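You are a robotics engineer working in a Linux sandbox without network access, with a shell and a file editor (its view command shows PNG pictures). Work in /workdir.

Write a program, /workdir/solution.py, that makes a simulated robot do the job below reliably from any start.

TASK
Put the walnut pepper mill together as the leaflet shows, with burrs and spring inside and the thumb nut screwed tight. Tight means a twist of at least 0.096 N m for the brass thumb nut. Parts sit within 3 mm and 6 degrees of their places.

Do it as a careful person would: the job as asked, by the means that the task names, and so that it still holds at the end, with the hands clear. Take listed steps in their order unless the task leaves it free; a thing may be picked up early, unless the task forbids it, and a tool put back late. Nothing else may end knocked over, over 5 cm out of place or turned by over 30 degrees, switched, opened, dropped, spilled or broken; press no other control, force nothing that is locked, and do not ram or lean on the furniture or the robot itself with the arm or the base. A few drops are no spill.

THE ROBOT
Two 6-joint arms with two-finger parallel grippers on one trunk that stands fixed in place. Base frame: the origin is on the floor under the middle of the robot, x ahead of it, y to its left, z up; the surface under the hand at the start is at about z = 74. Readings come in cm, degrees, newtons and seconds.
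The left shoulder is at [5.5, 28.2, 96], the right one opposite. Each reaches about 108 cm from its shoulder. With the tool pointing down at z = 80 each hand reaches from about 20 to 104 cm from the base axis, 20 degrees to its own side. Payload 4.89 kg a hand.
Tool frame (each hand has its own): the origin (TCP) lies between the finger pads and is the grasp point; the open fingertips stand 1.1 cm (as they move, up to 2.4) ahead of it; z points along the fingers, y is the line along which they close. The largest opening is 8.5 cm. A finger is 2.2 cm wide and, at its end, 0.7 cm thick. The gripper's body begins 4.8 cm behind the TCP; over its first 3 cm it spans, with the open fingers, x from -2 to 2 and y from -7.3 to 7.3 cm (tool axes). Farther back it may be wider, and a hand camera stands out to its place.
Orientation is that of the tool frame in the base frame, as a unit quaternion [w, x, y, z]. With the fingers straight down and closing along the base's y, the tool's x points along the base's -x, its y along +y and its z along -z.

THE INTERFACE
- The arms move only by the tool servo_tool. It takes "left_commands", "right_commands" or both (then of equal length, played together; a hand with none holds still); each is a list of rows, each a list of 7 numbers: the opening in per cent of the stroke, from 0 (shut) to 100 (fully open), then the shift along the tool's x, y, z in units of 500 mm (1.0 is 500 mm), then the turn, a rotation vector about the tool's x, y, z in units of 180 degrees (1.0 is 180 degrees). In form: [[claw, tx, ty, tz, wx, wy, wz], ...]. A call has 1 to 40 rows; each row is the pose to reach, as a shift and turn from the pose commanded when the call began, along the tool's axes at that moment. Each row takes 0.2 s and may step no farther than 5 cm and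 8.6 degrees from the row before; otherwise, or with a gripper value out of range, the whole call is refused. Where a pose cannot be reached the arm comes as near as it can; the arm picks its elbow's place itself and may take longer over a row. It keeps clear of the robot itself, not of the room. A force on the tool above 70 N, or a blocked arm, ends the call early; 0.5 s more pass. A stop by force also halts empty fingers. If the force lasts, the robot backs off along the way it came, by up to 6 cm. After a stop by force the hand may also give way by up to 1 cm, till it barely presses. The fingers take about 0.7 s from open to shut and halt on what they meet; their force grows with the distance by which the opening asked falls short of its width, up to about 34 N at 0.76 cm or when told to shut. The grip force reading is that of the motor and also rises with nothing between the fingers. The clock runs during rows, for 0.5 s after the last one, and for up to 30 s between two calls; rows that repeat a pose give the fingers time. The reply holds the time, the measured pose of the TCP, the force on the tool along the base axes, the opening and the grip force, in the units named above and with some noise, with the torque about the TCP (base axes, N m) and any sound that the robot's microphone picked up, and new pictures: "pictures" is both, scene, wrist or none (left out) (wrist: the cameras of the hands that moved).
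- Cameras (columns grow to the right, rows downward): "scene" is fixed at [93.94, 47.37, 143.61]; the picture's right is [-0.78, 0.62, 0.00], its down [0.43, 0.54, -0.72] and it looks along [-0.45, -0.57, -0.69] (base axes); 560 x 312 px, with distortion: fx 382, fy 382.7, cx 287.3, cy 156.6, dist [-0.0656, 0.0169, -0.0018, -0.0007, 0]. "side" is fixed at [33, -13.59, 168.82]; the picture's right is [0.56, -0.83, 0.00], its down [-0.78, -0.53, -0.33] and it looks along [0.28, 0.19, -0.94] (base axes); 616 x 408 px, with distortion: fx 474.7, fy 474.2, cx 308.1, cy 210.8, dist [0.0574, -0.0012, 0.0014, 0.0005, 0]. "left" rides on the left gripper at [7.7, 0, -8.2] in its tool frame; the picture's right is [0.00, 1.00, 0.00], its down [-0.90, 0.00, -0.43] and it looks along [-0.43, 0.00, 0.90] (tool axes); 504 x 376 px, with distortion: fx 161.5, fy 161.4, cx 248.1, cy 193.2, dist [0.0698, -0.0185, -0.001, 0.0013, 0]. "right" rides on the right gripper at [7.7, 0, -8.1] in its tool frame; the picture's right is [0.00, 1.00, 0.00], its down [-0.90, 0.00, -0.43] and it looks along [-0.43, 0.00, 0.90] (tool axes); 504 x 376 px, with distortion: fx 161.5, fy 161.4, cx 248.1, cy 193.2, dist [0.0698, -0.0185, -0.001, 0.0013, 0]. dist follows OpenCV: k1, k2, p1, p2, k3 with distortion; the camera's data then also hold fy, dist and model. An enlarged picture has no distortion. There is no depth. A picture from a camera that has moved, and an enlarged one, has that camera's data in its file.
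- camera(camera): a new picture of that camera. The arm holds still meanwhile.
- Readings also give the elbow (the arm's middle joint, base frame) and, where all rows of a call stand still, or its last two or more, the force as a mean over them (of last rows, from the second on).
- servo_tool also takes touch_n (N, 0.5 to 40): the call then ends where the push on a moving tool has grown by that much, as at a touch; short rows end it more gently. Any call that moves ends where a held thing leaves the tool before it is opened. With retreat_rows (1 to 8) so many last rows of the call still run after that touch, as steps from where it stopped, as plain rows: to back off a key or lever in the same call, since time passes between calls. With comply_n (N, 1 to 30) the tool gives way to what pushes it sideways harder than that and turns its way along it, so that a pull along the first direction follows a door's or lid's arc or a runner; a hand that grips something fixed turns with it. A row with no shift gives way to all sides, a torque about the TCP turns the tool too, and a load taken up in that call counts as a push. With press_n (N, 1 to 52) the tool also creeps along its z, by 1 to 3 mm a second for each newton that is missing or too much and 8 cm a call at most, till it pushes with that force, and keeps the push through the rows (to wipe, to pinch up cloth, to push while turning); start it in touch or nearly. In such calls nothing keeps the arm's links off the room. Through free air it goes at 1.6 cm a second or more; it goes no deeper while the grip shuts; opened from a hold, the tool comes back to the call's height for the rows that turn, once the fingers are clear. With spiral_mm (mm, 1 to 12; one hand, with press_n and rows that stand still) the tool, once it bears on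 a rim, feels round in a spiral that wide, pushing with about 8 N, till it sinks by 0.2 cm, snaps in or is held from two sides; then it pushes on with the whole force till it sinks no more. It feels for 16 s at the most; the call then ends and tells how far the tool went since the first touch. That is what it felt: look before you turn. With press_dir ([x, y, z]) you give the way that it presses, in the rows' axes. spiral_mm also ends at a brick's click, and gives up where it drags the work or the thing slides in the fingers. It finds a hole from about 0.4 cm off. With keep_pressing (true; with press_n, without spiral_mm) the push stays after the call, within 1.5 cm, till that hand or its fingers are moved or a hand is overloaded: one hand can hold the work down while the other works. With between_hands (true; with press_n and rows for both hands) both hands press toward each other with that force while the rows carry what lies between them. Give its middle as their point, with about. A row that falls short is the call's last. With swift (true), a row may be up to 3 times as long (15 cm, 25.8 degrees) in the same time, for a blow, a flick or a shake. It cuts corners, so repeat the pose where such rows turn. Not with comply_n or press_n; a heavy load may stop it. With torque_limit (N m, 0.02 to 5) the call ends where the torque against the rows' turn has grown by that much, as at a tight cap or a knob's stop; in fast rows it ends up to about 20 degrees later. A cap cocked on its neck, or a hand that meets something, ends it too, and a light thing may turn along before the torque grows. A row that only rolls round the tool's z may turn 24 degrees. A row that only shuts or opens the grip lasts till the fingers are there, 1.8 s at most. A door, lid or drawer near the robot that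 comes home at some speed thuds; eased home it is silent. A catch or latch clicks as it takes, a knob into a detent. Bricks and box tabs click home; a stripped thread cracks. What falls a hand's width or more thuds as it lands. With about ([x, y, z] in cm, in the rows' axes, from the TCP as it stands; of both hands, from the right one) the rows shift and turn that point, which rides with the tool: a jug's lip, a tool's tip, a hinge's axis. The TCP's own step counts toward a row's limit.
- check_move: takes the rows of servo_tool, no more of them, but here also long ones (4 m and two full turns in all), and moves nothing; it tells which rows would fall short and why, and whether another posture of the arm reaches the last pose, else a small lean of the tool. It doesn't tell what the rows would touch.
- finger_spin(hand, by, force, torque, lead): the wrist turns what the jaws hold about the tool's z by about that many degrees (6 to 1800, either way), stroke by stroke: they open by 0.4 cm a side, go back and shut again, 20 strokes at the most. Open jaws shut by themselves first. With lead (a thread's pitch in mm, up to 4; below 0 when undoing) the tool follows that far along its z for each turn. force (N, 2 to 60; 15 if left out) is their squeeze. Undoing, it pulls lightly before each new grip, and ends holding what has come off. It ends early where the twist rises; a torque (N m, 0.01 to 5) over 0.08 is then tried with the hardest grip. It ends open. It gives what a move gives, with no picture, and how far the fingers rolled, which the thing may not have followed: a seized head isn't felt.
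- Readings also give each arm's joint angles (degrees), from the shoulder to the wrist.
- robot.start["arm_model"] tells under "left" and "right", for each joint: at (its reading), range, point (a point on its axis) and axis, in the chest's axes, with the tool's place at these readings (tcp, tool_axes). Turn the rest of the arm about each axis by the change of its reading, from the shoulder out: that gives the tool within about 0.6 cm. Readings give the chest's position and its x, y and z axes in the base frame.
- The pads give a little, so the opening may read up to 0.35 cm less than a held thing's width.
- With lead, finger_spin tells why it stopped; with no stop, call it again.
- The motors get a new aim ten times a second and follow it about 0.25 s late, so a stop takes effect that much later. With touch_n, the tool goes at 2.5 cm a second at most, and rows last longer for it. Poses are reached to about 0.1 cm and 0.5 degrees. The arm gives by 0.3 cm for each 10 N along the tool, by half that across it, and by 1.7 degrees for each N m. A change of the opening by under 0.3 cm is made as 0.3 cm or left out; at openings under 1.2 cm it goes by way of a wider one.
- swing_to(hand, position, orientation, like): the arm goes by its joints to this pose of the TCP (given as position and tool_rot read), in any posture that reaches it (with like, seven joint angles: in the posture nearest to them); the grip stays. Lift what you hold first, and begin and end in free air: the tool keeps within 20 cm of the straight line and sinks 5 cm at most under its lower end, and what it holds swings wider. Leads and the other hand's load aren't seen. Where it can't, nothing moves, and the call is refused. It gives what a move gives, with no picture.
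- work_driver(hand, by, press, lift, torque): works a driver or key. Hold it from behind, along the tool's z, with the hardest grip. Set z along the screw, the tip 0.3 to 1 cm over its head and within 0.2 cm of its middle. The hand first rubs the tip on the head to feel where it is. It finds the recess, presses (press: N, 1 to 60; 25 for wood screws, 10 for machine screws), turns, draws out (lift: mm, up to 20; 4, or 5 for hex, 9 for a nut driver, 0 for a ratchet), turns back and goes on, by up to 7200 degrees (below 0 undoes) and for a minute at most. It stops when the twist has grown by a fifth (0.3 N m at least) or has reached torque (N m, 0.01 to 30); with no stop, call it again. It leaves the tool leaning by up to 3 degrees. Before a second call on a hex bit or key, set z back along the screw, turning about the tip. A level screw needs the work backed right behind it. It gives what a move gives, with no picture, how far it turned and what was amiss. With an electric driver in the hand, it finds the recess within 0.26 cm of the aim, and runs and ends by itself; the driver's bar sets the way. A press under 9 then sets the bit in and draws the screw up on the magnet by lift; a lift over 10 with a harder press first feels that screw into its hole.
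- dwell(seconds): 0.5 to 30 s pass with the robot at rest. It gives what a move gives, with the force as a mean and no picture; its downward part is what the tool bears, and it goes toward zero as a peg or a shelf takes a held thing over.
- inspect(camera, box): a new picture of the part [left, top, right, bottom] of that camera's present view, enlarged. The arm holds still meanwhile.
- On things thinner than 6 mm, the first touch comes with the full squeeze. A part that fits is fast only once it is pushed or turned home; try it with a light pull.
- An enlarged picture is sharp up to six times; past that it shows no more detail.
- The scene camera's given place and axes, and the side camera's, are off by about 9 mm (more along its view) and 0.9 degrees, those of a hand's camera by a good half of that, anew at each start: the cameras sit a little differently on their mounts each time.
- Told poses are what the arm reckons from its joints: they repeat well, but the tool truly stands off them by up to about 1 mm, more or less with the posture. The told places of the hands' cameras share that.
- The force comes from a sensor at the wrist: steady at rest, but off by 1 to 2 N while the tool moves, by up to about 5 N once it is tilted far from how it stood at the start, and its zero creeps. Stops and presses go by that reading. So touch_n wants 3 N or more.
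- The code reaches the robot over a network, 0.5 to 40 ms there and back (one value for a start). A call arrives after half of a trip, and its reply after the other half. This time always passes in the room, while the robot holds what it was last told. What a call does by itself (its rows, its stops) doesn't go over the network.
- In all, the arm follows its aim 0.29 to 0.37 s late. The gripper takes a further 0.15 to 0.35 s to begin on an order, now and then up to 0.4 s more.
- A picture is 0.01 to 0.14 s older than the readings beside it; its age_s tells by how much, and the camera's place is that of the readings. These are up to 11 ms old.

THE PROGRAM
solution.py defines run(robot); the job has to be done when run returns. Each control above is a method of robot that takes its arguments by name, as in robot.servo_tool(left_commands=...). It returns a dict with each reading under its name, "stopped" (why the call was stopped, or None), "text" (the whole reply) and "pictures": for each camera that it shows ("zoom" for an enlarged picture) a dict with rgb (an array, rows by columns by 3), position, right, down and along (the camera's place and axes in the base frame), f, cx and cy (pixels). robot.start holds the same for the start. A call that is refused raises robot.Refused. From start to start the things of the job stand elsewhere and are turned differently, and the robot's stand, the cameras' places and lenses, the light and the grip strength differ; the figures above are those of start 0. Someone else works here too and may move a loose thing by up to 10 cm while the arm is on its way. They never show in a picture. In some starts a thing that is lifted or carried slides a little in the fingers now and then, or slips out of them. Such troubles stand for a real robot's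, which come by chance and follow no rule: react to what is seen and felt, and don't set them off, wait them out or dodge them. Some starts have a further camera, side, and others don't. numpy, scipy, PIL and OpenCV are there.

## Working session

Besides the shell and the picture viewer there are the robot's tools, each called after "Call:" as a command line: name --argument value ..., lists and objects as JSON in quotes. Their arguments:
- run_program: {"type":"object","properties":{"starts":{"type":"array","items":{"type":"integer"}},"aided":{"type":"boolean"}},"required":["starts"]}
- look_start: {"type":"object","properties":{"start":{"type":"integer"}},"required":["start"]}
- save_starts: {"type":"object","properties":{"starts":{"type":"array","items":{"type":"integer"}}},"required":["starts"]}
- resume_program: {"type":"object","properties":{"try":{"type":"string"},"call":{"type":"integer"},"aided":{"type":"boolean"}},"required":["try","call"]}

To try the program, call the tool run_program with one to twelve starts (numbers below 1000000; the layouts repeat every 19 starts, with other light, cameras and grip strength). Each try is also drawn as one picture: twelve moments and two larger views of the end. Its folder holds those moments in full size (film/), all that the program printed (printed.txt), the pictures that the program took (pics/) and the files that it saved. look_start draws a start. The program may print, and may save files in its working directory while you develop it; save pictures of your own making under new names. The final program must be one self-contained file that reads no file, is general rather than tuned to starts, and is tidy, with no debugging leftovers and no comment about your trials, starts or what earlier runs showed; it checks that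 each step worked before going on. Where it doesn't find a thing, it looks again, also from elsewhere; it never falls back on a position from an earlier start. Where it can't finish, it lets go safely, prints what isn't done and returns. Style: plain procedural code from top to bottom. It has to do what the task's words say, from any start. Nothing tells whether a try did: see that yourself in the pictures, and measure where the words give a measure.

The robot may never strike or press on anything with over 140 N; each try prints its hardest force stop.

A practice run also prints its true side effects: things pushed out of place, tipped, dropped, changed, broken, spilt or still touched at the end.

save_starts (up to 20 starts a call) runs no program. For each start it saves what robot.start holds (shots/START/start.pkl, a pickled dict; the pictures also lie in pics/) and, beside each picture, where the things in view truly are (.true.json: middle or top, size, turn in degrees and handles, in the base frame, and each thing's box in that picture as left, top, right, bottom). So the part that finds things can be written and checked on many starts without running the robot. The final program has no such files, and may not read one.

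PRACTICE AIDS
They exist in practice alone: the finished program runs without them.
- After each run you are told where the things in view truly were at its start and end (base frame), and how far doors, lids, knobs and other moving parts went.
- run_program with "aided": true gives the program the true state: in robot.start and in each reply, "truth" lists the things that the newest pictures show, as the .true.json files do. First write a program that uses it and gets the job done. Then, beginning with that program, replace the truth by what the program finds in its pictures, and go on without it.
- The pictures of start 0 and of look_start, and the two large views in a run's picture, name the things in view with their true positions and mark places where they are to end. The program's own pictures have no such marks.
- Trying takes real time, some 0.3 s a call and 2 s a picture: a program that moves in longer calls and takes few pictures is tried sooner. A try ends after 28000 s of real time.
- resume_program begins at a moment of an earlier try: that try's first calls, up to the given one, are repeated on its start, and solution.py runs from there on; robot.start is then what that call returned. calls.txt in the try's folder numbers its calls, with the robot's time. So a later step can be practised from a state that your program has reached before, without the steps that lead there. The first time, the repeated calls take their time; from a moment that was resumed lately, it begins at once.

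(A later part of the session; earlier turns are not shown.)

```bash
cd /workdir/dev; cat p4_look.py p5_survey.py
```

```text
# ---------------------------------------------------------------- looking through a hand's camera

def snap(cell, hand, box):
    """An enlarged picture of a box in the hand camera's view, as a view in the base frame."""
    arm = cell["arms"][hand]
    picture = control(cell, "inspect", camera=hand, box=[int(round(edge)) for edge in box])["pictures"]["zoom"]
    told = camera_of(picture)
    if "mount" not in arm:
        arm["mount"] = arm["lens"] = inverse(arm["pose"]) @ told
    arm["pose"] = told @ inverse(arm["mount"])
    boxes = [box for each in cell["arms"].values() for box in gripper_boxes(each["pose"], each["width"])[:-1]]
    return make_view(picture["rgb"], arm["pose"] @ arm["lens"], picture["f"], picture["cx"], picture["cy"],
                     [(inverse(pose), half) for pose, half, _ in boxes])


def look(cell, hand, points, margin=0.6):
    """The sharpest view that takes in these points."""
    arm = cell["arms"][hand]
    size = arm["size"]
    local = place(inverse(arm["pose"] @ arm.get("lens", arm["mount"])), points)
    flat = local[:, :2] / np.maximum(local[:, 2:], 1)
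    square = np.minimum((flat ** 2).sum(1, keepdims=True), 2.5)
    pixels = arm["centre"] + arm["f"] * flat * (1 + arm["dist"][0] * square + arm["dist"][1] * square ** 2)
    half = np.ptp(pixels, axis=0) / 2 + margin * arm["f"] / max(local[:, 2].mean(), 5)
    half = size * np.clip((half / size).max(), 1 / 12, 1 / 2)
    middle = np.clip((pixels.min(0) + pixels.max(0)) / 2, half, size - half)
    return snap(cell, hand, np.r_[middle - half, middle + half])


def seen_from(view, base):
    """The same view, told in another frame."""
    return dict(view, pose=inverse(base) @ view["pose"], blocks=[(to_box @ base, half) for to_box, half in view["blocks"]])


def calibrate(cell, hand):
    """Find how the camera really sits on the hand, from its view of the open finger pads."""
    arm = cell["arms"][hand]
    set_jaws(cell, hand, STROKE)
    corner = np.tile(arm["centre"], 2)
    views = [snap(cell, hand, corner + np.array([left, 12, left + 110, 94]) * arm["f"] / 161.5) for left in (-128, 18)]
    pairs = [(PADS, dict(seen_from(view, arm["pose"]), blocks=())) for view in views]
    loose = [0.5] * 3 + [2] * 3
    pose, share = settle(pairs, [PADS_IN_TOOL], lattice([1.5] * 3, 0.12), 0.12, loose)
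    if share > 0.55:
        arm["lens"] = PADS_IN_TOOL @ inverse(refine(pairs, pose, loose)) @ arm["lens"]
    return share > 0.55


def spins(pose, angles):
    return [pose @ frame(rot=turn([0, 0, spin])) for spin in angles]


def find_in_hand(cell, hand):
    """Measure how the load lies between the fingers; it may have slid or turned there."""
    arm = cell["arms"][hand]
    name, held = arm["load"]
    model = MODELS[name]
    pairs = [(model, seen_from(look(cell, hand, place(arm["pose"] @ held, model["skin"]), 0.9), arm["pose"]))]
    depth = 0.02 if name == "spring" else 0.25
    near = settle(pairs, [held], lattice([0.25, 0.15, depth], 0.05), 0.05, [0.3, 0.15, depth, 0.5, 0.5, 4])
    starts = [turned(pose, tip, (0, 0, fingertip(arm["width"]) - 0.6))
              for pose in spins(held, range(-36, 37, 12) if name in KEYED else (0,))
              for tip in itertools.product((0, -8, 8), (0, -8, 8, -16, 16), (0,))]
    wide = settle(pairs, starts, lattice([0.8, 0.15, 0.8], 0.07), 0.07, [0.3, 0.15, 0.3, 5, 5, 5], 8)
    pose, share = wide if wide[1] > near[1] + (0.15 if name == "spring" else 0.07) else near
    if share < 0.3:
        raise Trouble("the %s is not to be made out between the fingers" % name)
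    arm["load"] = name, pose


def on_shaft(cell, name):
    if not {name, "mill"} <= cell["parts"].keys():
        return False
    x, y, z = place(inverse(cell["parts"]["mill"]), cell["parts"][name][:3, 3])
    return np.hypot(x, y) < 0.8 and z > 1


def stands_by_mill(cell, hand, tool, spread):
    """Shifts of a tool pose that show the shaft from either side: (how wide apart they are, from 0 to 2; poses)."""
    arm = cell["arms"][hand]
    eye, tip = (tool @ arm["lens"])[:3, 3], place(cell["parts"]["mill"], SHAFT_TOP * UP)
    ahead, side = unit(tool[:3, 0] * [1, 1, 0]), unit(tool[:3, 1] * [1, 1, 0])
    forward = -0.28 if tool[2, 0] > 0.25 else 0.28
    things = obstacles(cell, hand)
    apart, stands = 0, []
    for sign in (1, -1):
        for scale, ahead_scale in ((1, 1), (1, 0), (0.6, 0.6), (0.6, -1), (0.3, 0.3), (0, -1)):
            offset = (eye[2] - tip[2]) * (ahead_scale * forward * ahead + scale * sign * spread * side)
            stand = shifted(tool, (tip + offset - eye) * [1, 1, 0])
            if room_at(cell, hand, stand, arm["width"], things, True) > 0.4:
                apart += 0.4 + 0.4 * scale + 0.2 * ahead_scale
                stands.append(stand)
                break
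    return apart, stands


def views_of_mill(cell, hand, choices, spread, points):
    """Look from either side of the shaft with one of these {key: (worth, tool pose)}; gives the key and the views."""
    arm, views = cell["arms"][hand], []
    found = {key: stands_by_mill(cell, hand, tool, spread) for key, (_, tool) in choices.items()}
    key = max(choices, key=lambda each: choices[each][0] + 1.5 * found[each][0])
    for stand in sorted(found[key][1], key=lambda pose: np.linalg.norm(pose[:3, 3] - arm["pose"][:3, 3])):
        travel(cell, hand, stand)
        views.append(look(cell, hand, points, 1.0))
        views[-1]["blocks"] += [(inverse(pose), half) for pose, half, _ in load_box(arm, arm["pose"])]
    if not views:
        raise Trouble("there is no room to look at the mill")
    return key, views


def fit_mill(cell, views):
    """Measure the place and turn of the mill as far as it is built."""
    model, expected = MODELS["mill"], at_rest(cell, "mill", cell["parts"]["mill"])
    pose, share = settle([(model, view) for view in views], [expected], lattice([0.9, 0.9, 0], 0.07), 0.07,
                         [0.3, 0.3, 0.05, 0.2, 0.2, 1])
    if share < 0.3:
        raise lose(cell, "mill", expected[:3, 3])
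    shaft = make_model(model["solids"][2:4], 0.1, model["solids"][:2] + model["solids"][4:])
    pairs = [(shaft, view) for view in views]
    loose = [0.08, 0.08, 0.03, 0.1, 0.1, 1 if cell["done"] else 6]
    turns = (0,) if cell["done"] else np.arange(-40, 50, 10)
    fits = [refine(pairs, start, loose, (3, 2, 2, 1.5, 1.5)) for start in spins(pose, turns)]
    pose = refine(pairs, max(fits, key=lambda fit: np.divide(*support(pairs, fit))), loose, (2, 1.5, 1.5))
    cell["parts"]["mill"] = frame(pose[:3, 3], turn([0, 0, heading_of(pose[:3, 0])]))


def fit_on_shaft(cell, name, views):
    """Fit a part at its seat or higher on the shaft; gives its pose, or None if what it would hide shows as well."""
    mill, built = cell["parts"]["mill"], MODELS["mill"]
    model = make_model(raised(SOLIDS[name], SEAT[name]), around=built["solids"])
    pairs, loose = [(model, view) for view in views], [0.15, 0.15, 0.2, 2, 2, 5]
    starts = spins(mill, dict(cone=range(0, 36, 6), crank=range(0, 360, 10)).get(name, (0,)))
    if name == "crank":
        starts += [start @ turned(np.eye(4), [0, 8, 0], (2.0, 0, SEAT[name])) for start in starts]
    way_up = max(SHAFT_TOP - SEAT[name], 1) / 2
    near = settle(pairs, starts, lattice([0.4, 0.4, 0.15], 0.07), 0.07, loose)
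    wide = settle(pairs, starts, lattice([0.25, 0.25, way_up], 0.07) + way_up * UP, 0.07, loose)
    pose, share = wide if wide[1] > near[1] + 0.1 else near
    mill = settle([(built, view) for view in views], [mill], lattice([0.4, 0.4, 0], 0.07), 0.07,
                  [0.15, 0.15, 0.1, 0.5, 0.5, 2])[0]
    covered = dict(built, solids=built["solids"] + raised(SOLIDS[name], SEAT[name] + pose[2, 3] - mill[2, 3]))
    showing, to_hide = np.subtract(*(support([(each, view) for view in views], mill) for each in (built, covered)))
    doubt = showing / to_hide if to_hide > 1 else 0.2
    if share > max(doubt + (0.18 if len(views) > 1 else 0.26), 0.33) and support(pairs, pose)[1] > 2 * WIDTH[name]:
        return pose @ frame(SEAT[name] * UP)
    return None


def find_on_shaft(cell, hand, name):
    """Look from both sides for a part on the shaft; gives its height over its seat, or None if it isn't there."""
    mill, skin = cell["parts"]["mill"], MODELS[name]["skin"]
    set_jaws(cell, hand, 1.5)
    choices = {heading: (0, frame(place(mill, (SHAFT_TOP + 6) * UP), tool_rot(heading))) for heading in (180, 110, 250)}
    choices["as it is"] = 0.5, cell["arms"][hand]["aim"]
    _, views = views_of_mill(cell, hand, choices, 0.5, place(mill, np.r_[skin, skin + 2 * UP] + SEAT[name] * UP))
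    pose = fit_on_shaft(cell, name, views)
    if pose is None:
        return None
    cell["parts"][name] = pose
    return pose[2, 3] - mill[2, 3] - SEAT[name]


# ---------------------------------------------------------------- finding the board and the parts

TABLE, BOARD_BEVEL = 74.0, 0.25
BOARD_MODEL = make_model([(body([(1, -BOARD[2]), (1, -BOARD_BEVEL)], oblong(*BOARD[:2], (BOARD_CORNER,) * 2)), None)], 0.5)
SURVEY_HEIGHT, SURVEY_HALF, SURVEY_GRAIN = 40.0, 22.0, 0.05
STATIONS = ((-6, 16), (-6, -16), (-1, 0), (-22, 18), (-22, -18), (-6, 36), (-6, -36))


def find_board(cell):
    """Look down with both hands from well above the table, check their cameras and fit the board's outline."""
    for ahead in (62, 72, 52):
        for hand, arm in cell["arms"].items():
            move(cell, hand, lifted(arm["aim"], TABLE + 36))
            move(cell, hand, frame([ahead, 22 * arm["side"], TABLE + 36], tool_rot(180)))
        if not all([calibrate(cell, hand) for hand in HANDS]):
            continue
        views = [snap(cell, hand, [0, 0, *arm["size"]]) for hand, arm in cell["arms"].items()]
        middle = frame([ahead + 3, 0, TABLE + BOARD[2]])
        pose, share = settle([(BOARD_MODEL, view) for view in views], spins(middle, range(-12, 13, 3)),
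                             lattice([18, 24, 1.5], 0.7), 0.7, [2, 2, 2, 0.01, 0.01, 3])
        if share > 0.35:
            top = middle[2, 3] if abs(pose[2, 3] - middle[2, 3]) < 0.3 else pose[2, 3]
            cell["board"] = frame([*pose[:2, 3], top], turn([0, 0, heading_of(pose[:3, 0])]))
            return
    raise Trouble("the board is not to be seen")


def overview(cell, hand, middle):
    """A sharp view straight down on a square of the table, pieced together from enlarged pictures."""
    arm, top = cell["arms"][hand], cell["board"][2, 3]
    park(cell, OTHER[hand])
    stand = frame([middle[0] + 3.5, middle[1], top + SURVEY_HEIGHT - 8], tool_rot(180))
    while posture(arm, stand) is None:
        stand = eased(arm, stand, 0.2)
    travel(cell, hand, stand, STROKE)
    eye, middle = (arm["pose"] @ arm["lens"])[:3, 3], np.r_[middle[:2], top]
    count, f = int(2 * SURVEY_HALF / SURVEY_GRAIN), (eye[2] - top) / SURVEY_GRAIN
    down = dict(pose=frame(eye, tool_rot(90)), f=f, centre=count / 2 + (eye - middle)[1::-1] / SURVEY_GRAIN)
    floor = eye + (eye[2] - top) * ray(down, np.dstack(np.meshgrid(np.arange(count), np.arange(count))))
    colours, weights = np.zeros((count, count, 3)), np.zeros((count, count))
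    half = SURVEY_HALF * np.array([1 / 3, 1 / 2, 0])
    for x, y in ((x, y) for x in (-2, 0, 2) for y in (-1, 1)):
        tile = look(cell, hand, middle + half * ([x, y, 0] + CORNERS), 1.5)
        pixels = project(tile, floor)[0]
        inside = np.minimum(pixels, np.array(tile["rgb"].shape[1::-1]) - 1 - pixels).min(2)
        weight = np.clip(inside / 40, 0, 1) ** 2
        colours += weight[..., None] * sample(tile["rgb"], pixels)
        weights += weight
    view = make_view(colours / np.maximum(weights, 1e-9)[..., None], down["pose"], f, *down["centre"], tile["blocks"])
    return tidy_overview(cell, dict(view, floor_points=floor), weights > 0)


def tidy_overview(cell, view, covered):
    """Note the board's grey, and drop the edges that the board's rim and the view's own border make."""
    floor = view["floor_points"]
    board = view["image"][on_board(cell, floor, -1) & covered]
    rim = on_board(cell, floor, 0.25) & ~on_board(cell, floor, -0.25)
    keep = cv2.erode(np.uint8(covered), np.ones((9, 9))) * np.where(rim, 0.01, 1)
    return dict(view, tensor=np.float32(view["tensor"] * keep[..., None]),
                grey=np.percentile(board, 40, axis=0) if len(board) > 5000 else np.full(3, 170.0))


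def busyness(cell, view, radius):
    """How much a view from above has, within a radius of each place, of sharp edges in several directions."""
    xx, xy, yy = np.moveaxis(view["tensor"], 2, 0)
    weight = (xx + yy) / (xx + yy + (4 * view["floor"]) ** 2) ** 2
    xx, xy, yy = (cv2.GaussianBlur(np.float32(part * weight), (0, 0), radius / SURVEY_GRAIN) for part in (xx, xy, yy))
    before_leaflet = place(inverse(cell["board"]), view["floor_points"])[..., 0] < BOARD[0] + 2
    return np.float32(((xx + yy) / 2 - np.hypot((xx - yy) / 2, xy)) * radius * before_leaflet)


def ways_to_lie(cell, name, spot, step):
    """Lists of rotations for a part that stands, lies toppled, is upside down or leans on the board's edge."""
    headings = np.arange(0, 360, step)
    if name == "crank":
        ways = [[turn([0, 0, heading]) @ turn(tip) for heading in headings]
                for tip in ([0, 0, 0], [90, 0, 0], [-90, 0, 0], [0, -163, 0])]
    else:
        period = dict(mill=360 if "crank" in cell["done"] else 90, cone=180).get(name, 1)
        spun = [turn([0, 0, heading]) for heading in headings if heading < period]
        toppled = [turn(level(heading) * tilt) for heading in headings for tilt in TOPPLED.get(name, ())]
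        ways = [spun, toppled, [rot @ turn([180, 0, 0]) for rot in spun if name not in ("mill", "spring")]]
    for outward in (cell["board"][:3, :3] @ level(heading) for heading in range(0, 360, 90)):
        if spot is not None and MODELS[name]["half"][0] > 1.5 and on_board(cell, spot - 3 * outward) \
                and not on_board(cell, spot + 1.5 * outward):
            ways.append([turn(np.cross(UP, outward) * (27 if name == "ring" else 18)) @ rot for rot in ways[0]])
    return [way for way in ways if way]


def slid_to(eye, points, heights):
    """Points moved along their lines of sight to these heights."""
    return eye + (points - eye) * ((heights - eye[2]) / (points[..., 2] - eye[2]))[..., None]


def colour_match(name, view, pose):
    """From 0 to 1: how well the picture has a part's colours at a pose, taking the board as grey."""
    core = MODELS[name]["core"]
    colours = sample(view["image"], project(view, place(pose, core))[0][None]) / view["grey"]
    hue, tint, light = cv2.cvtColor(np.float32(colours), cv2.COLOR_RGB2HSV)[0].T
    walnut = (hue > 6) & (hue < 27) & (tint > 0.2) | (light < 0.3)
    brass, glare = (hue > 29) & (hue < 66) & (tint > 0.45), (light > 1.1) & (tint < 0.5)
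    plain, knob = tint < 0.3, (core[:, 0] > 4) & (core[:, 2] > 0.7)
    if name == "crank":
        return min((brass | glare)[~knob].mean() / 0.55, walnut[knob].mean() / 0.55, 1)
    right = dict(cone=plain & (light > 0.7), ring=plain & (light < 0.75) | (light < 0.35), spring=plain,
                 barrel=walnut, disc=brass | glare, head=walnut, nut=brass).get(name, plain | walnut)
    return min(right.mean() / 0.55, 1)


def likely_places(cell, name, view, busy):
    """Where a part's middle may be, from a scan of all busy places of a view from above."""
    model, eye, step = MODELS[name], view["pose"][:3, 3], 0.2
    reach = int(min(model["half"].max(), 2.5) / SURVEY_GRAIN)
    floor = view["floor_points"][::4, ::4][cv2.dilate(np.uint8(busy), np.ones((reach, reach)))[::4, ::4] > 0]
    zones = np.floor((floor[:, :2] - eye[:2]) / 15 + 0.5) @ [1, 10]
    found = []
    for rot in sum(ways_to_lie(cell, name, None, 15 if model["size"] > 6.5 else 30), []):
        rise = ((model["middle"] - model["skin"]) @ rot[2]).max()
        middles = slid_to(eye, floor, cell["board"][2, 3] + rise)
        middles = slid_to(eye, middles, ground(cell, middles, 0.5) + rise)
        for zone in np.unique(zones):
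            group = middles[zones == zone]
            pose = frame(group.mean(0) - rot @ model["middle"], rot)
            borne, total = scan([(model, view)], pose, group - group.mean(0), step, 60)
            for _ in range(2):
                best = borne.argmax()
                colour = colour_match(name, view, shifted(pose, group[best] - group.mean(0)))
                found.append((borne[best] * (0.3 + 0.7 * colour) - 0.15 * total, group[best]))
                borne[np.abs(group - group[best]).max(1) < 2] = 0
    places = []
    for worth, middle in sorted(found, key=lambda pair: -pair[0]):
        if worth > 0 and len(places) < 5 and all(np.linalg.norm(middle - other) > 1.8 for other in places):
            places.append(middle)
    return places


def looseness(cell, name, pose):
    """How far a resting part's pose may be off along and about x, y and z."""
    skin = place(pose, MODELS[name]["skin"])
    by_edge = on_board(cell, skin, 0.3).any() and not on_board(cell, place(pose, MODELS[name]["middle"]), -0.5)
    standing = angle(pose[:3, 2], UP) < 5 and not by_edge
    return [0.3, 0.3, 0.015, 0.3, 0.3, 4] if standing else [0.3, 0.3, 0.08, 4, 4, 4]


def fit_resting(cell, name, views, middle, reach, expected=None, favour=0.0):
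    """Try every way in which a part may lie about a point; gives the best one as the last view shows it.

    The way up of an expected pose is given some favour.
    """
    model, eye = MODELS[name], views[-1]["pose"][:3, 3]
    pairs, fits = [(model, view) for view in views], []
    ways = [] if expected is None else [[expected]]
    for rots in ways_to_lie(cell, name, middle, 9):
        spot = middle
        for _ in range(2):
            pose = at_rest(cell, name, frame(spot - rots[0] @ model["middle"], rots[0]))
            spot = slid_to(eye, spot, place(pose, model["middle"])[2])
        ways.append([frame(spot - rot @ model["middle"], rot) for rot in rots])
    for poses in ways:
        loose = looseness(cell, name, poses[0])
        joint = settle(pairs, poses, lattice([reach, reach, 0], 0.08), 0.08, loose, 3)[0]
        borne = total = 0
        for pair in pairs:
            pose = refine([pair], joint, loose) if len(pairs) > 1 else joint
            borne, total = np.add((borne, total), support([pair], pose))
        as_expected = expected is not None and angle(pose[:3, 2], expected[:3, 2]) < 30
        fits.append(((borne - 0.4 * total) / total ** 0.5 + favour * as_expected, pose))
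    return max(fits, key=lambda fit: fit[0])[1]


def guesses(cell, view, names):
    """(worth, name, pose, view) for each fit of a part that a view from above bears out."""
    found = []
    for name in names:
        busy = busyness(cell, view, 0.6 if MODELS[name]["half"][1] < 2 else 1.6)
        for middle in likely_places(cell, name, view, busy > 0.015):
            pose = fit_resting(cell, name, [view], middle, max(1.6, 0.2 * MODELS[name]["size"]))
            borne, total = support([(MODELS[name], view)], pose)
            borne *= 0.3 + 0.7 * colour_match(name, view, pose)
            borne *= min(sample(busy, project(view, place(pose, MODELS[name]["core"]))[0][None]).max() / 0.03, 1)
            in_front = place(inverse(cell["board"]), place(pose, MODELS[name]["middle"]))[0] < BOARD[0] + 1
            if borne > 0.33 * total and in_front:
                found.append((borne - 0.25 * total, name, pose, view))
    return found


def covered_by(view, name, pose):
    """The coarse cells of a view that a part covers."""
    return set(map(tuple, np.int32(project(view, place(pose, MODELS[name]["core"]))[0] * SURVEY_GRAIN / 0.5)))


def sort_out(found):
    """One pose for each part, the best borne out first, such that no two claim the same place."""
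    parts = {}
    for _, name, pose, view in sorted(found, key=lambda guess: -guess[0]):
        if name not in parts:
            covered = covered_by(view, name, pose)
            if all(len(covered & covered_by(view, *other)) < 0.45 * len(covered) for other in parts.items()):
                parts[name] = pose
    return parts


def mistakes_at(cell, name, pose):
    """How often a part has been sought at about this pose in vain."""
    middle = MODELS[name]["middle"]
    return sum(name == other and np.linalg.norm(place(pose - tried, middle)) < 1.5 for other, tried in cell["mistakes"])


def mistake(cell, name, why):
    cell["mistakes"].append((name, cell["parts"][name]))
    return lose(cell, name, cell["parts"][name][:3, 3], why)


def survey(cell):
    """Look the table over and place all loose parts anew, from one station after another till none is missing."""
    in_hand = [arm["load"][0] for arm in cell["arms"].values() if arm["load"]]
    names = [name for name in ("mill", *ORDER) if name not in in_hand + cell["done"] and not on_shaft(cell, name)]
    stations = list(place(cell["board"], [[x, y, 0] for x, y in STATIONS]))
    stations[2:2] = [spot for spot in cell["missing"].values() if spot is not None][:1]
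    found, parts = [], {}
    for count, middle in enumerate(stations):
        hand = HANDS[int(middle[1] < cell["board"][1, 3])]
        try:
            found += guesses(cell, overview(cell, OTHER[hand] if cell["arms"][hand]["load"] else hand, middle), names)
        except Trouble as trouble:
            print(trouble)
        doubts = [mistakes_at(cell, name, pose) for _, name, pose, _ in found]
        parts = sort_out([(guess[0] / (1 + doubt), *guess[1:]) for guess, doubt in zip(found, doubts)
                          if doubt < 2 or count == len(stations) - 1])
        if count > 0 and all(name in parts for name in cell["missing"]):
            break
    if "mill" in parts and "mill" not in cell["missing"] and \
            np.linalg.norm((parts["mill"] - cell["parts"]["mill"])[:3, 3]) < 0.6:
        del parts["mill"]
    cell["parts"].update(parts)
    cell["missing"] = {name: spot for name, spot in cell["missing"].items() if name not in parts}


def teeth_showing(views, pose):
    """Whether the ring's top has the light tips of its teeth: 1 if so, -1 if not, 0 if the views don't show it."""
    bearings = np.radians(np.arange(360))
    circle, ripples = np.c_[np.cos(bearings), np.sin(bearings), np.zeros(360)], []
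    for view in views:
        eye, tips = place(inverse(pose), view["pose"][:3, 3]), 1.11 * circle + 1.66 * UP
        sight = tips[:, None] + unit(eye - tips)[:, None] * np.linspace(0.15, 4, 25)[:, None]
        clear = ~solid_at(MODELS["ring"], sight).any(1) & ~blocked(view, place(pose, tips))
        for radius in np.arange(1.02, 1.21, 0.03) if clear.mean() > 0.3 and eye[2] > 4 else ():
            light = sample(view["image"], project(view, place(pose, radius * circle + 1.65 * UP))[0][None])[0].sum(1) + 1
            ripple = light / np.convolve(np.r_[light[-10:], light, light[:9]], np.ones(20) / 20, "valid") - 1
            ripples.append(2 * abs((ripple * np.exp(18j * bearings))[clear].mean()))
    return np.sign(max(ripples) - 0.1) if ripples else 0


def ring_way_up(cell, views, pose, expected):
    """The ring's outline is the same at both ends: choose the end by its teeth, or else as expected."""
    ends = [pose, pose @ frame(1.8 * UP, turn([180, 0, 0]))]
    least = -1 if cell["ring_flips"] < 4 and abs(pose[2, 2]) > 0.7 else 0
    pose = max(ends, key=lambda end: 2 * max(teeth_showing(views, end), least) + 0.5 * end[:3, 2] @ expected[:3, 2])
    cell["ring_flips"] += pose[2, 2] < -0.5 < expected[2, 2]
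    return pose
```

```bash
cd /workdir/dev; cat p6_handle.py p8_main.py
```

```text
# ---------------------------------------------------------------- choosing a grip

def grip_on(name, rot, centre, limits, aside=0.0):
    """A part's pose in the tool frame when a point of it is held near the fingertips.

    rot is the tool's rotation in the part's frame; limits are (direction, distance) pairs in that frame: how far
    the pads may reach from the point.
    """
    tip = fingertip(WIDTH[name]) - PAD_CORNER
    corners = np.array([[x * (1.1 - PAD_CORNER), 0, tip] for x in (-1, 1)])
    point = np.array([-aside, 0, tip - 0.6])
    for direction, distance in limits * 6:
        way = (direction @ rot) * [1, 0, 1]
        over = ((corners - point) @ way).max() + PAD_CORNER * np.linalg.norm(way) - distance
        point = point + max(over, 0) * way / max(way @ way, 0.1)
    return inverse(frame(centre - rot @ point, rot))


def upright_grip(name, spin, lean, extra=0.0, at=(0, 0, 0)):
    return grip_on(name, tool_rot(spin, lean), at + (LOWEST[name] + extra + 0.5) * UP, [(-UP, 0.5)],
                   0.3 * np.sign(lean) * (abs(lean) < 35))


def back_off(tool, distance):
    """A pose on the way in to a grip: as nearly above it as the open fingers allow."""
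    return shifted(tool, distance * unit(UP - tool[2, 1] * tool[:3, 1]))


def strain(arm, tool):
    """How awkward a pose is for an arm, from 0 to about 1."""
    stance = posture(arm, tool)
    return 0.5 * (stance["roll"] / 166) ** 4 + 5 * max(stance["stretch"] - 0.85, 0) + \
        max(-tool[1, 3] * arm["side"], 0) / 60


def rate(cell, hand, tool, width, things, loaded=False, way_in=19):
    """The worth of a pose that is reached from above: its room, less its strain; None where it won't do."""
    arm = cell["arms"][hand]
    room = room_at(cell, hand, tool, width, things) if tool[1, 3] * arm["side"] > -32 else 0
    for height in np.arange(3, way_in + 3, 4):
        if room > 0.15:
            room = min(room, room_at(cell, hand, back_off(tool, height), width, things, loaded))
    return min(room, 1.2) - 0.4 * strain(arm, tool) if room > 0.15 else None


def pick_ratings(cell, hand, name, grips):
    """(worth, grip, opening) for each grip with which a loose part can be taken."""
    points, weights = obstacles(cell, hand, [name], False)
    own = place(cell["parts"][name], MODELS[name]["skin"])
    things = np.concatenate([points, own]), np.r_[weights, np.full(len(own), 4.0)]
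    for held in grips:
        tool, width = cell["parts"][name] @ inverse(held), grip_width(name, held)
        for play, cost in ((1.6, 0), (0.9, 0.3)) if tool[2, 2] < -0.45 else ():
            worth = rate(cell, hand, tool, width + play, things)
            if worth is not None:
                yield worth - cost, held, width + play


def seat_ratings(cell, hand, name, held, turns):
    """{turn on the shaft: worth} for each turn with which a held part can be brought to its seat."""
    things, mill = obstacles(cell, hand, [name, "mill"], False), cell["parts"]["mill"]
    rated = {}
    for spin, pose in zip(turns, spins(mill @ frame((SEAT[name] + 0.3) * UP), turns)):
        if name == "crank" and np.abs(wrap(heading_of(pose[:3, 0]) - np.array(cell["crank_headings"]))).min() > 45:
            continue
        swept = spins(shifted(pose, (SHOULDER - SEAT[name]) * UP), (-KEY_PLAY, KEY_PLAY) if name in KEYED else ())
        if all(room_at(cell, hand, each @ inverse(held), WIDTH[name], things) > 0.15 for each in swept):
            rated[spin] = rate(cell, hand, pose @ inverse(held), WIDTH[name] + 1.2, things,
                               way_in=SHAFT_TOP + 3 - SEAT[name])
    return {spin: worth for spin, worth in rated.items() if worth is not None}


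def plan_mount(cell, name, hands=HANDS):
    """The best (hand, grip, opening) that takes a part from where it lies straight to its seat, or None."""
    tilt, plans = angle(cell["parts"][name][:3, 2], UP), []
    for hand, (rank, lean) in itertools.product(hands if tilt < 40 else (), enumerate(LEANS[name])):
        seats = seat_ratings(cell, hand, name, upright_grip(name, 0, lean), range(0, 360, 15))
        for extra, spin in itertools.product((0, 0.3) if name == "crank" or tilt > 8 else (0,), range(0, 360, 15)):
            fitting = [worth for turned_by, worth in seats.items() if name not in KEYED or (turned_by - spin) % 90 == 0]
            if name == "crank":
                fitting = seat_ratings(cell, hand, name, upright_grip(name, spin, lean), range(0, 360, 90)).values()
            grips = [upright_grip(name, spin, lean, extra)] if fitting else []
            plans += [(worth + max(fitting) - 0.5 * rank - extra, hand, held, opening)
                      for worth, held, opening in pick_ratings(cell, hand, name, grips)]
    return max(plans, key=lambda plan: plan[0])[1:] if plans else None


def shifting_grips(cell, name):
    """Grips with which a part can be carried elsewhere and, where it doesn't stand, turned toward upright.

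    The pads keep clear of the floor both as the part lies now and as it will land.
    """
    part, all_round = cell["parts"][name], range(0, 360, 15)
    tilt, down = angle(part[:3, 2], UP), -part[2, :3]
    if tilt < 40:
        holds = [(0, (0, 0, 0))] + [(0.3, (0, 0, 0))] * (tilt > 8 or name == "crank") + [(0.9, KNOB)] * (name == "crank")
        return [upright_grip(name, spin, lean, extra, at)
                for spin in all_round for lean in (0, 25, -25, 45) for extra, at in holds]
    centre = KNOB + 1.35 * UP if name == "crank" and tilt < 125 else WAIST[name] * UP
    middle = place(part, centre)
    floor, grips = (down, middle[2] - ground(cell, middle) - 0.2), []
    for spins_tried, leans in ((heading_of(down) + np.array([-15, 0, 15, 165, 180, 195]), (35, 45, 55, 65, 90, 115)),
                               (all_round if tilt > 125 else (), (120, 135, 150, 180))):
        for spin, lean, sign in itertools.product(spins_tried, leans, (-1, 1)):
            landing = tool_rot(spin, sign * (0 if lean < 70 else 35 if lean < 100 else 90))[:, 2]
            reach = min(((MODELS[name]["skin"] - centre) @ landing).max() - 0.15, 0.9 if lean < 70 else np.inf)
            grips.append(grip_on(name, tool_rot(spin, sign * lean), centre, [floor, (landing, reach)]))
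    return grips


def makeshift_grips(cell, name):
    """Grips from above that only serve to take a part out of a tight place."""
    part, grips = cell["parts"][name], []
    axes = [part[:3, 2 if abs(part[2, 2]) < 0.7 else 0], cell["board"][:3, 0]]
    for centre in (0.4 * UP, KNOB + 1.1 * UP, np.divide(KNOB, 2)) if name == "crank" else (MODELS[name]["middle"],):
        middle = place(part, centre)
        floor = -part[2, :3], middle[2] - ground(cell, middle) - 0.2
        grips += [grip_on(name, part[:3, :3].T @ tool_rot(heading_of(axis) + spin, lean), centre, [floor], aside)
                  for axis in axes for spin in range(0, 360, 90) for lean in (0, -25, 25) for aside in (0, -0.5, 0.5)]
    return [held for held in grips if 0.75 < grip_width(name, held) < STROKE - 1.6]


def ways_down(name, held):
    """(cost, lean of the hand) for setting a load down, the cheapest first: upright, or as near to it as may be."""
    half = MODELS[name]["half"]
    steepest, ways = np.degrees(np.arctan2(half[:2].max(), half[2])), []
    for lean in np.arange(-55, 56, 2.5):
        tilt = angle(tool_rot(0, lean) @ held[:3, 2], UP)
        costs = [rest / 60 + abs(tilt - rest) / 20 for rest in (*TOPPLED.get(name, ()), 180)]
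        ways.append((min(1.5 * tilt / steepest, *costs) + abs(lean) / 1000, lean))
    return sorted(ways)


def plan_shift(cell, name, hands=HANDS):
    """The best (hand, grip, opening) for moving a part to a better place, or None."""
    for grips in (shifting_grips, makeshift_grips):
        plans = [(worth - 1.5 * ways_down(name, held)[0][0] - 0.1 * np.hypot(*held[:2, 3]), hand, held, opening)
                 for hand in hands for worth, held, opening in pick_ratings(cell, hand, name, grips(cell, name))]
        if plans:
            return max(plans, key=lambda plan: plan[0])[1:]
    return None


def free_spots(cell, name, near):
    """Places on the board with room all round, a little way from where a part was, the best first."""
    spots = place(cell["board"], lattice([8, 22, 0], 2) - [1, 0, 0])
    spots = spots[np.linalg.norm((spots - near)[:, :2], axis=1) > 4]
    room = np.full(len(spots), 6.0)
    for other, pose in cell["parts"].items():
        points = place(pose, MODELS[other]["skin"])
        gaps = np.linalg.norm(spots[:, None, :2] - points[:, :2], axis=2) - 0.4 * (points[:, 2] - spots[:, 2:])
        room = np.minimum(room, gaps.min(1) - MODELS[name]["half"][0] + 1)
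    unhandy = np.abs(spots[:, 1]) + np.abs(spots[:, 0] - 62)
    cost = 0.02 * np.linalg.norm(spots - near, axis=1) + (0.2 if name == "mill" else 0.08) * unhandy - room
    return spots[np.argsort(cost)]


def plan_set_down(cell, hand):
    """The best pose on the board for the load; one that will lie on its side is turned to face a hand."""
    arm = cell["arms"][hand]
    name, held = arm["load"]
    things, spots = obstacles(cell, hand), free_spots(cell, name, arm["pose"][:3, 3])[:48:4]
    for _, lean in ways_down(name, held)[::2]:
        places = []
        for (rank, spot), heading in itertools.product(enumerate(spots), range(0, 360, 20)):
            part = frame(rot=tool_rot(heading, lean)) @ held
            part = at_rest(cell, name, shifted(part, spot - place(part, MODELS[name]["middle"])))
            worth = rate(cell, hand, shifted(part @ inverse(held), 0.3 * UP), arm["width"] + 1.2, things, True)
            if worth is not None:
                places.append((worth - 0.15 * rank + abs(part[1, 2]), part))
        if places:
            return max(places, key=lambda pair: pair[0])[1]
    raise Trouble("there is no room to put the %s down" % name)


def stand_off(tool, distance):
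    return shifted(tool, -distance * unit(tool[:3, 2] * [1, 1, 0]) + 0.1 * distance * UP)


def plan_hold(cell, hand):
    """The best (worth, tool pose) for steadying the foot while the other hand turns the nut, or None."""
    mill = cell["parts"]["mill"]
    above = [frame(place(mill, height * UP), tool_rot(heading)) for height in (16.4, 21) for heading in range(0, 360, 45)]
    stances = [posture(cell["arms"][OTHER[hand]], tool) for tool in above]
    if stances.count(None) > 4 or not seat_ratings(cell, OTHER[hand], "nut", upright_grip("nut", 0, 0), (0, 120, 240)):
        return None
    boxes = [box for tool in above for box in gripper_boxes(tool, 3)[10:]]
    column = points_on(boxes + link_boxes(next(filter(None, stances))["joints"]))
    things = obstacles(cell, hand, other_arm=False)
    plans = []
    for spin in range(0, 360, 10):
        tool = mill @ inverse(upright_grip("mill", spin, 60))
        worth = rate(cell, hand, stand_off(tool, 8), STROKE, things)
        if worth is not None and min(room_at(cell, hand, stand_off(tool, d), STROKE, things) for d in (0, 3)) > 0.15:
            boxes = gripper_boxes(tool, STROKE)[11:12] + link_boxes(posture(cell["arms"][hand], tool)["joints"])
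            apart = clearance(cell, boxes, (column, np.full(len(column), 0.5)))
            if apart > 0.3:
                plans.append((worth + apart, tool))
    return max(plans, key=lambda plan: plan[0], default=None)


def crank_headings(cell):
    """The ways in which the crank may point so that a hand can still steady the mill for the nut."""
    headings = []
    for mill in spins(cell["parts"]["mill"], (0,) if "crank" in cell["done"] else (0, 90, 180, 270)):
        built = {name: mill @ frame(SEAT[name] * UP) for name in ("barrel", "head", "crank")}
        if any(plan_hold(dict(cell, parts=dict(built, mill=mill)), hand) for hand in HANDS):
            headings.append(heading_of(mill[:3, 0]))
    return headings


# ---------------------------------------------------------------- the job

def free_hands(cell):
    """Lift both hands clear; a hand lets go of a nut that is on its thread."""
    for hand, arm in cell["arms"].items():
        if arm["screwing"]:
            cell["missing"]["nut"] = arm["pose"][:3, 3]
            let_go(cell, hand, arm["pose"] @ arm["load"][1])
        if not arm["steadies"]:
            rise(cell, hand)
    for hand, arm in cell["arms"].items():
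        if arm["steadies"]:
            park(cell, OTHER[hand])
            leave_mill(cell, hand)
            rise(cell, hand)


def recover(cell, name, mishaps):
    """After a mishap: free the hands, find out where things are, and put down what is still held."""
    free_hands(cell)
    if cell["missing"].get(name) is not None and "mill" not in cell["missing"]:
        empty = [hand for hand, arm in cell["arms"].items() if not arm["load"]]
        hand = empty[(mishaps + (cell["parts"]["mill"][1, 3] > 0)) % len(empty)]
        park(cell, OTHER[hand])
        if seated(cell, hand, name) and name != "nut":
            return count_in(cell, name)
    if cell["missing"] or not on_shaft(cell, name):
        survey(cell)
    for hand, arm in cell["arms"].items():
        if arm["load"] and "mill" not in cell["missing"]:
            set_down(cell, hand)


def stands_well(cell):
    """Whether the mill stands flat, clear of the board's edge, and where both hands can work on it."""
    mill = cell["parts"]["mill"]
    if angle(mill[:3, 2], UP) > 4 or on_board(cell, mill[:3, 3], -2) != on_board(cell, mill[:3, 3], 2.5):
        return False
    cell["crank_headings"] = crank_headings(cell)
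    return len(cell["crank_headings"]) >= (1 if cell["done"] else 3)


def advance(cell, name):
    """Take the next step with a part."""
    for needed in ("mill", name):
        if needed in cell["missing"]:
            raise Trouble("the %s has not been found" % needed)
    if not stands_well(cell):
        shift(cell, "mill")
    elif name == "nut":
        fasten(cell)
    elif plan_mount(cell, name) is None:
        shift(cell, name)
    else:
        hand = take(cell, name, plan_mount)
        if hand:
            let_go(cell, hand, bring_to_seat(cell, hand))
            confirm(cell, hand, name)


def put_on(cell, name):
    mishaps, troubled = 0, False
    for _ in range(30):
        try:
            if troubled:
                recover(cell, name, mishaps)
            else:
                advance(cell, name)
            troubled = False
        except Trouble as trouble:
            print(trouble)
            mishaps, troubled = mishaps + 1, True
        if name in cell["done"]:
            return
    raise Trouble("the %s could not be put on" % name)


def withdraw(cell):
    """Put down whatever is still held and take both hands out of the way."""
    for step, hand in ((step, hand) for step in ("free", "set down", "park") for hand in HANDS):
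        try:
            if step == "free":
                free_hands(cell)
            elif step == "park":
                park(cell, hand)
            elif cell["arms"][hand]["load"]:
                set_down(cell, hand)
        except Trouble as trouble:
            print(trouble)


def run(robot):
    cell = dict(robot=robot, arms={hand: make_arm(robot.start, hand) for hand in HANDS}, parts={}, done=[],
                missing=dict.fromkeys(("mill", *ORDER)), mistakes=[], ring_flips=0, crank_headings=[])
    MODELS["mill"] = mill_model([])
    try:
        find_board(cell)
        survey(cell)
        for name in ORDER:
            put_on(cell, name)
    except Trouble as trouble:
        print(trouble)
    if "board" in cell:
        withdraw(cell)
    undone = [name for name in ORDER if name not in cell["done"]]
    print("not done: " + ", ".join(undone) if undone else "the mill is put together")
```

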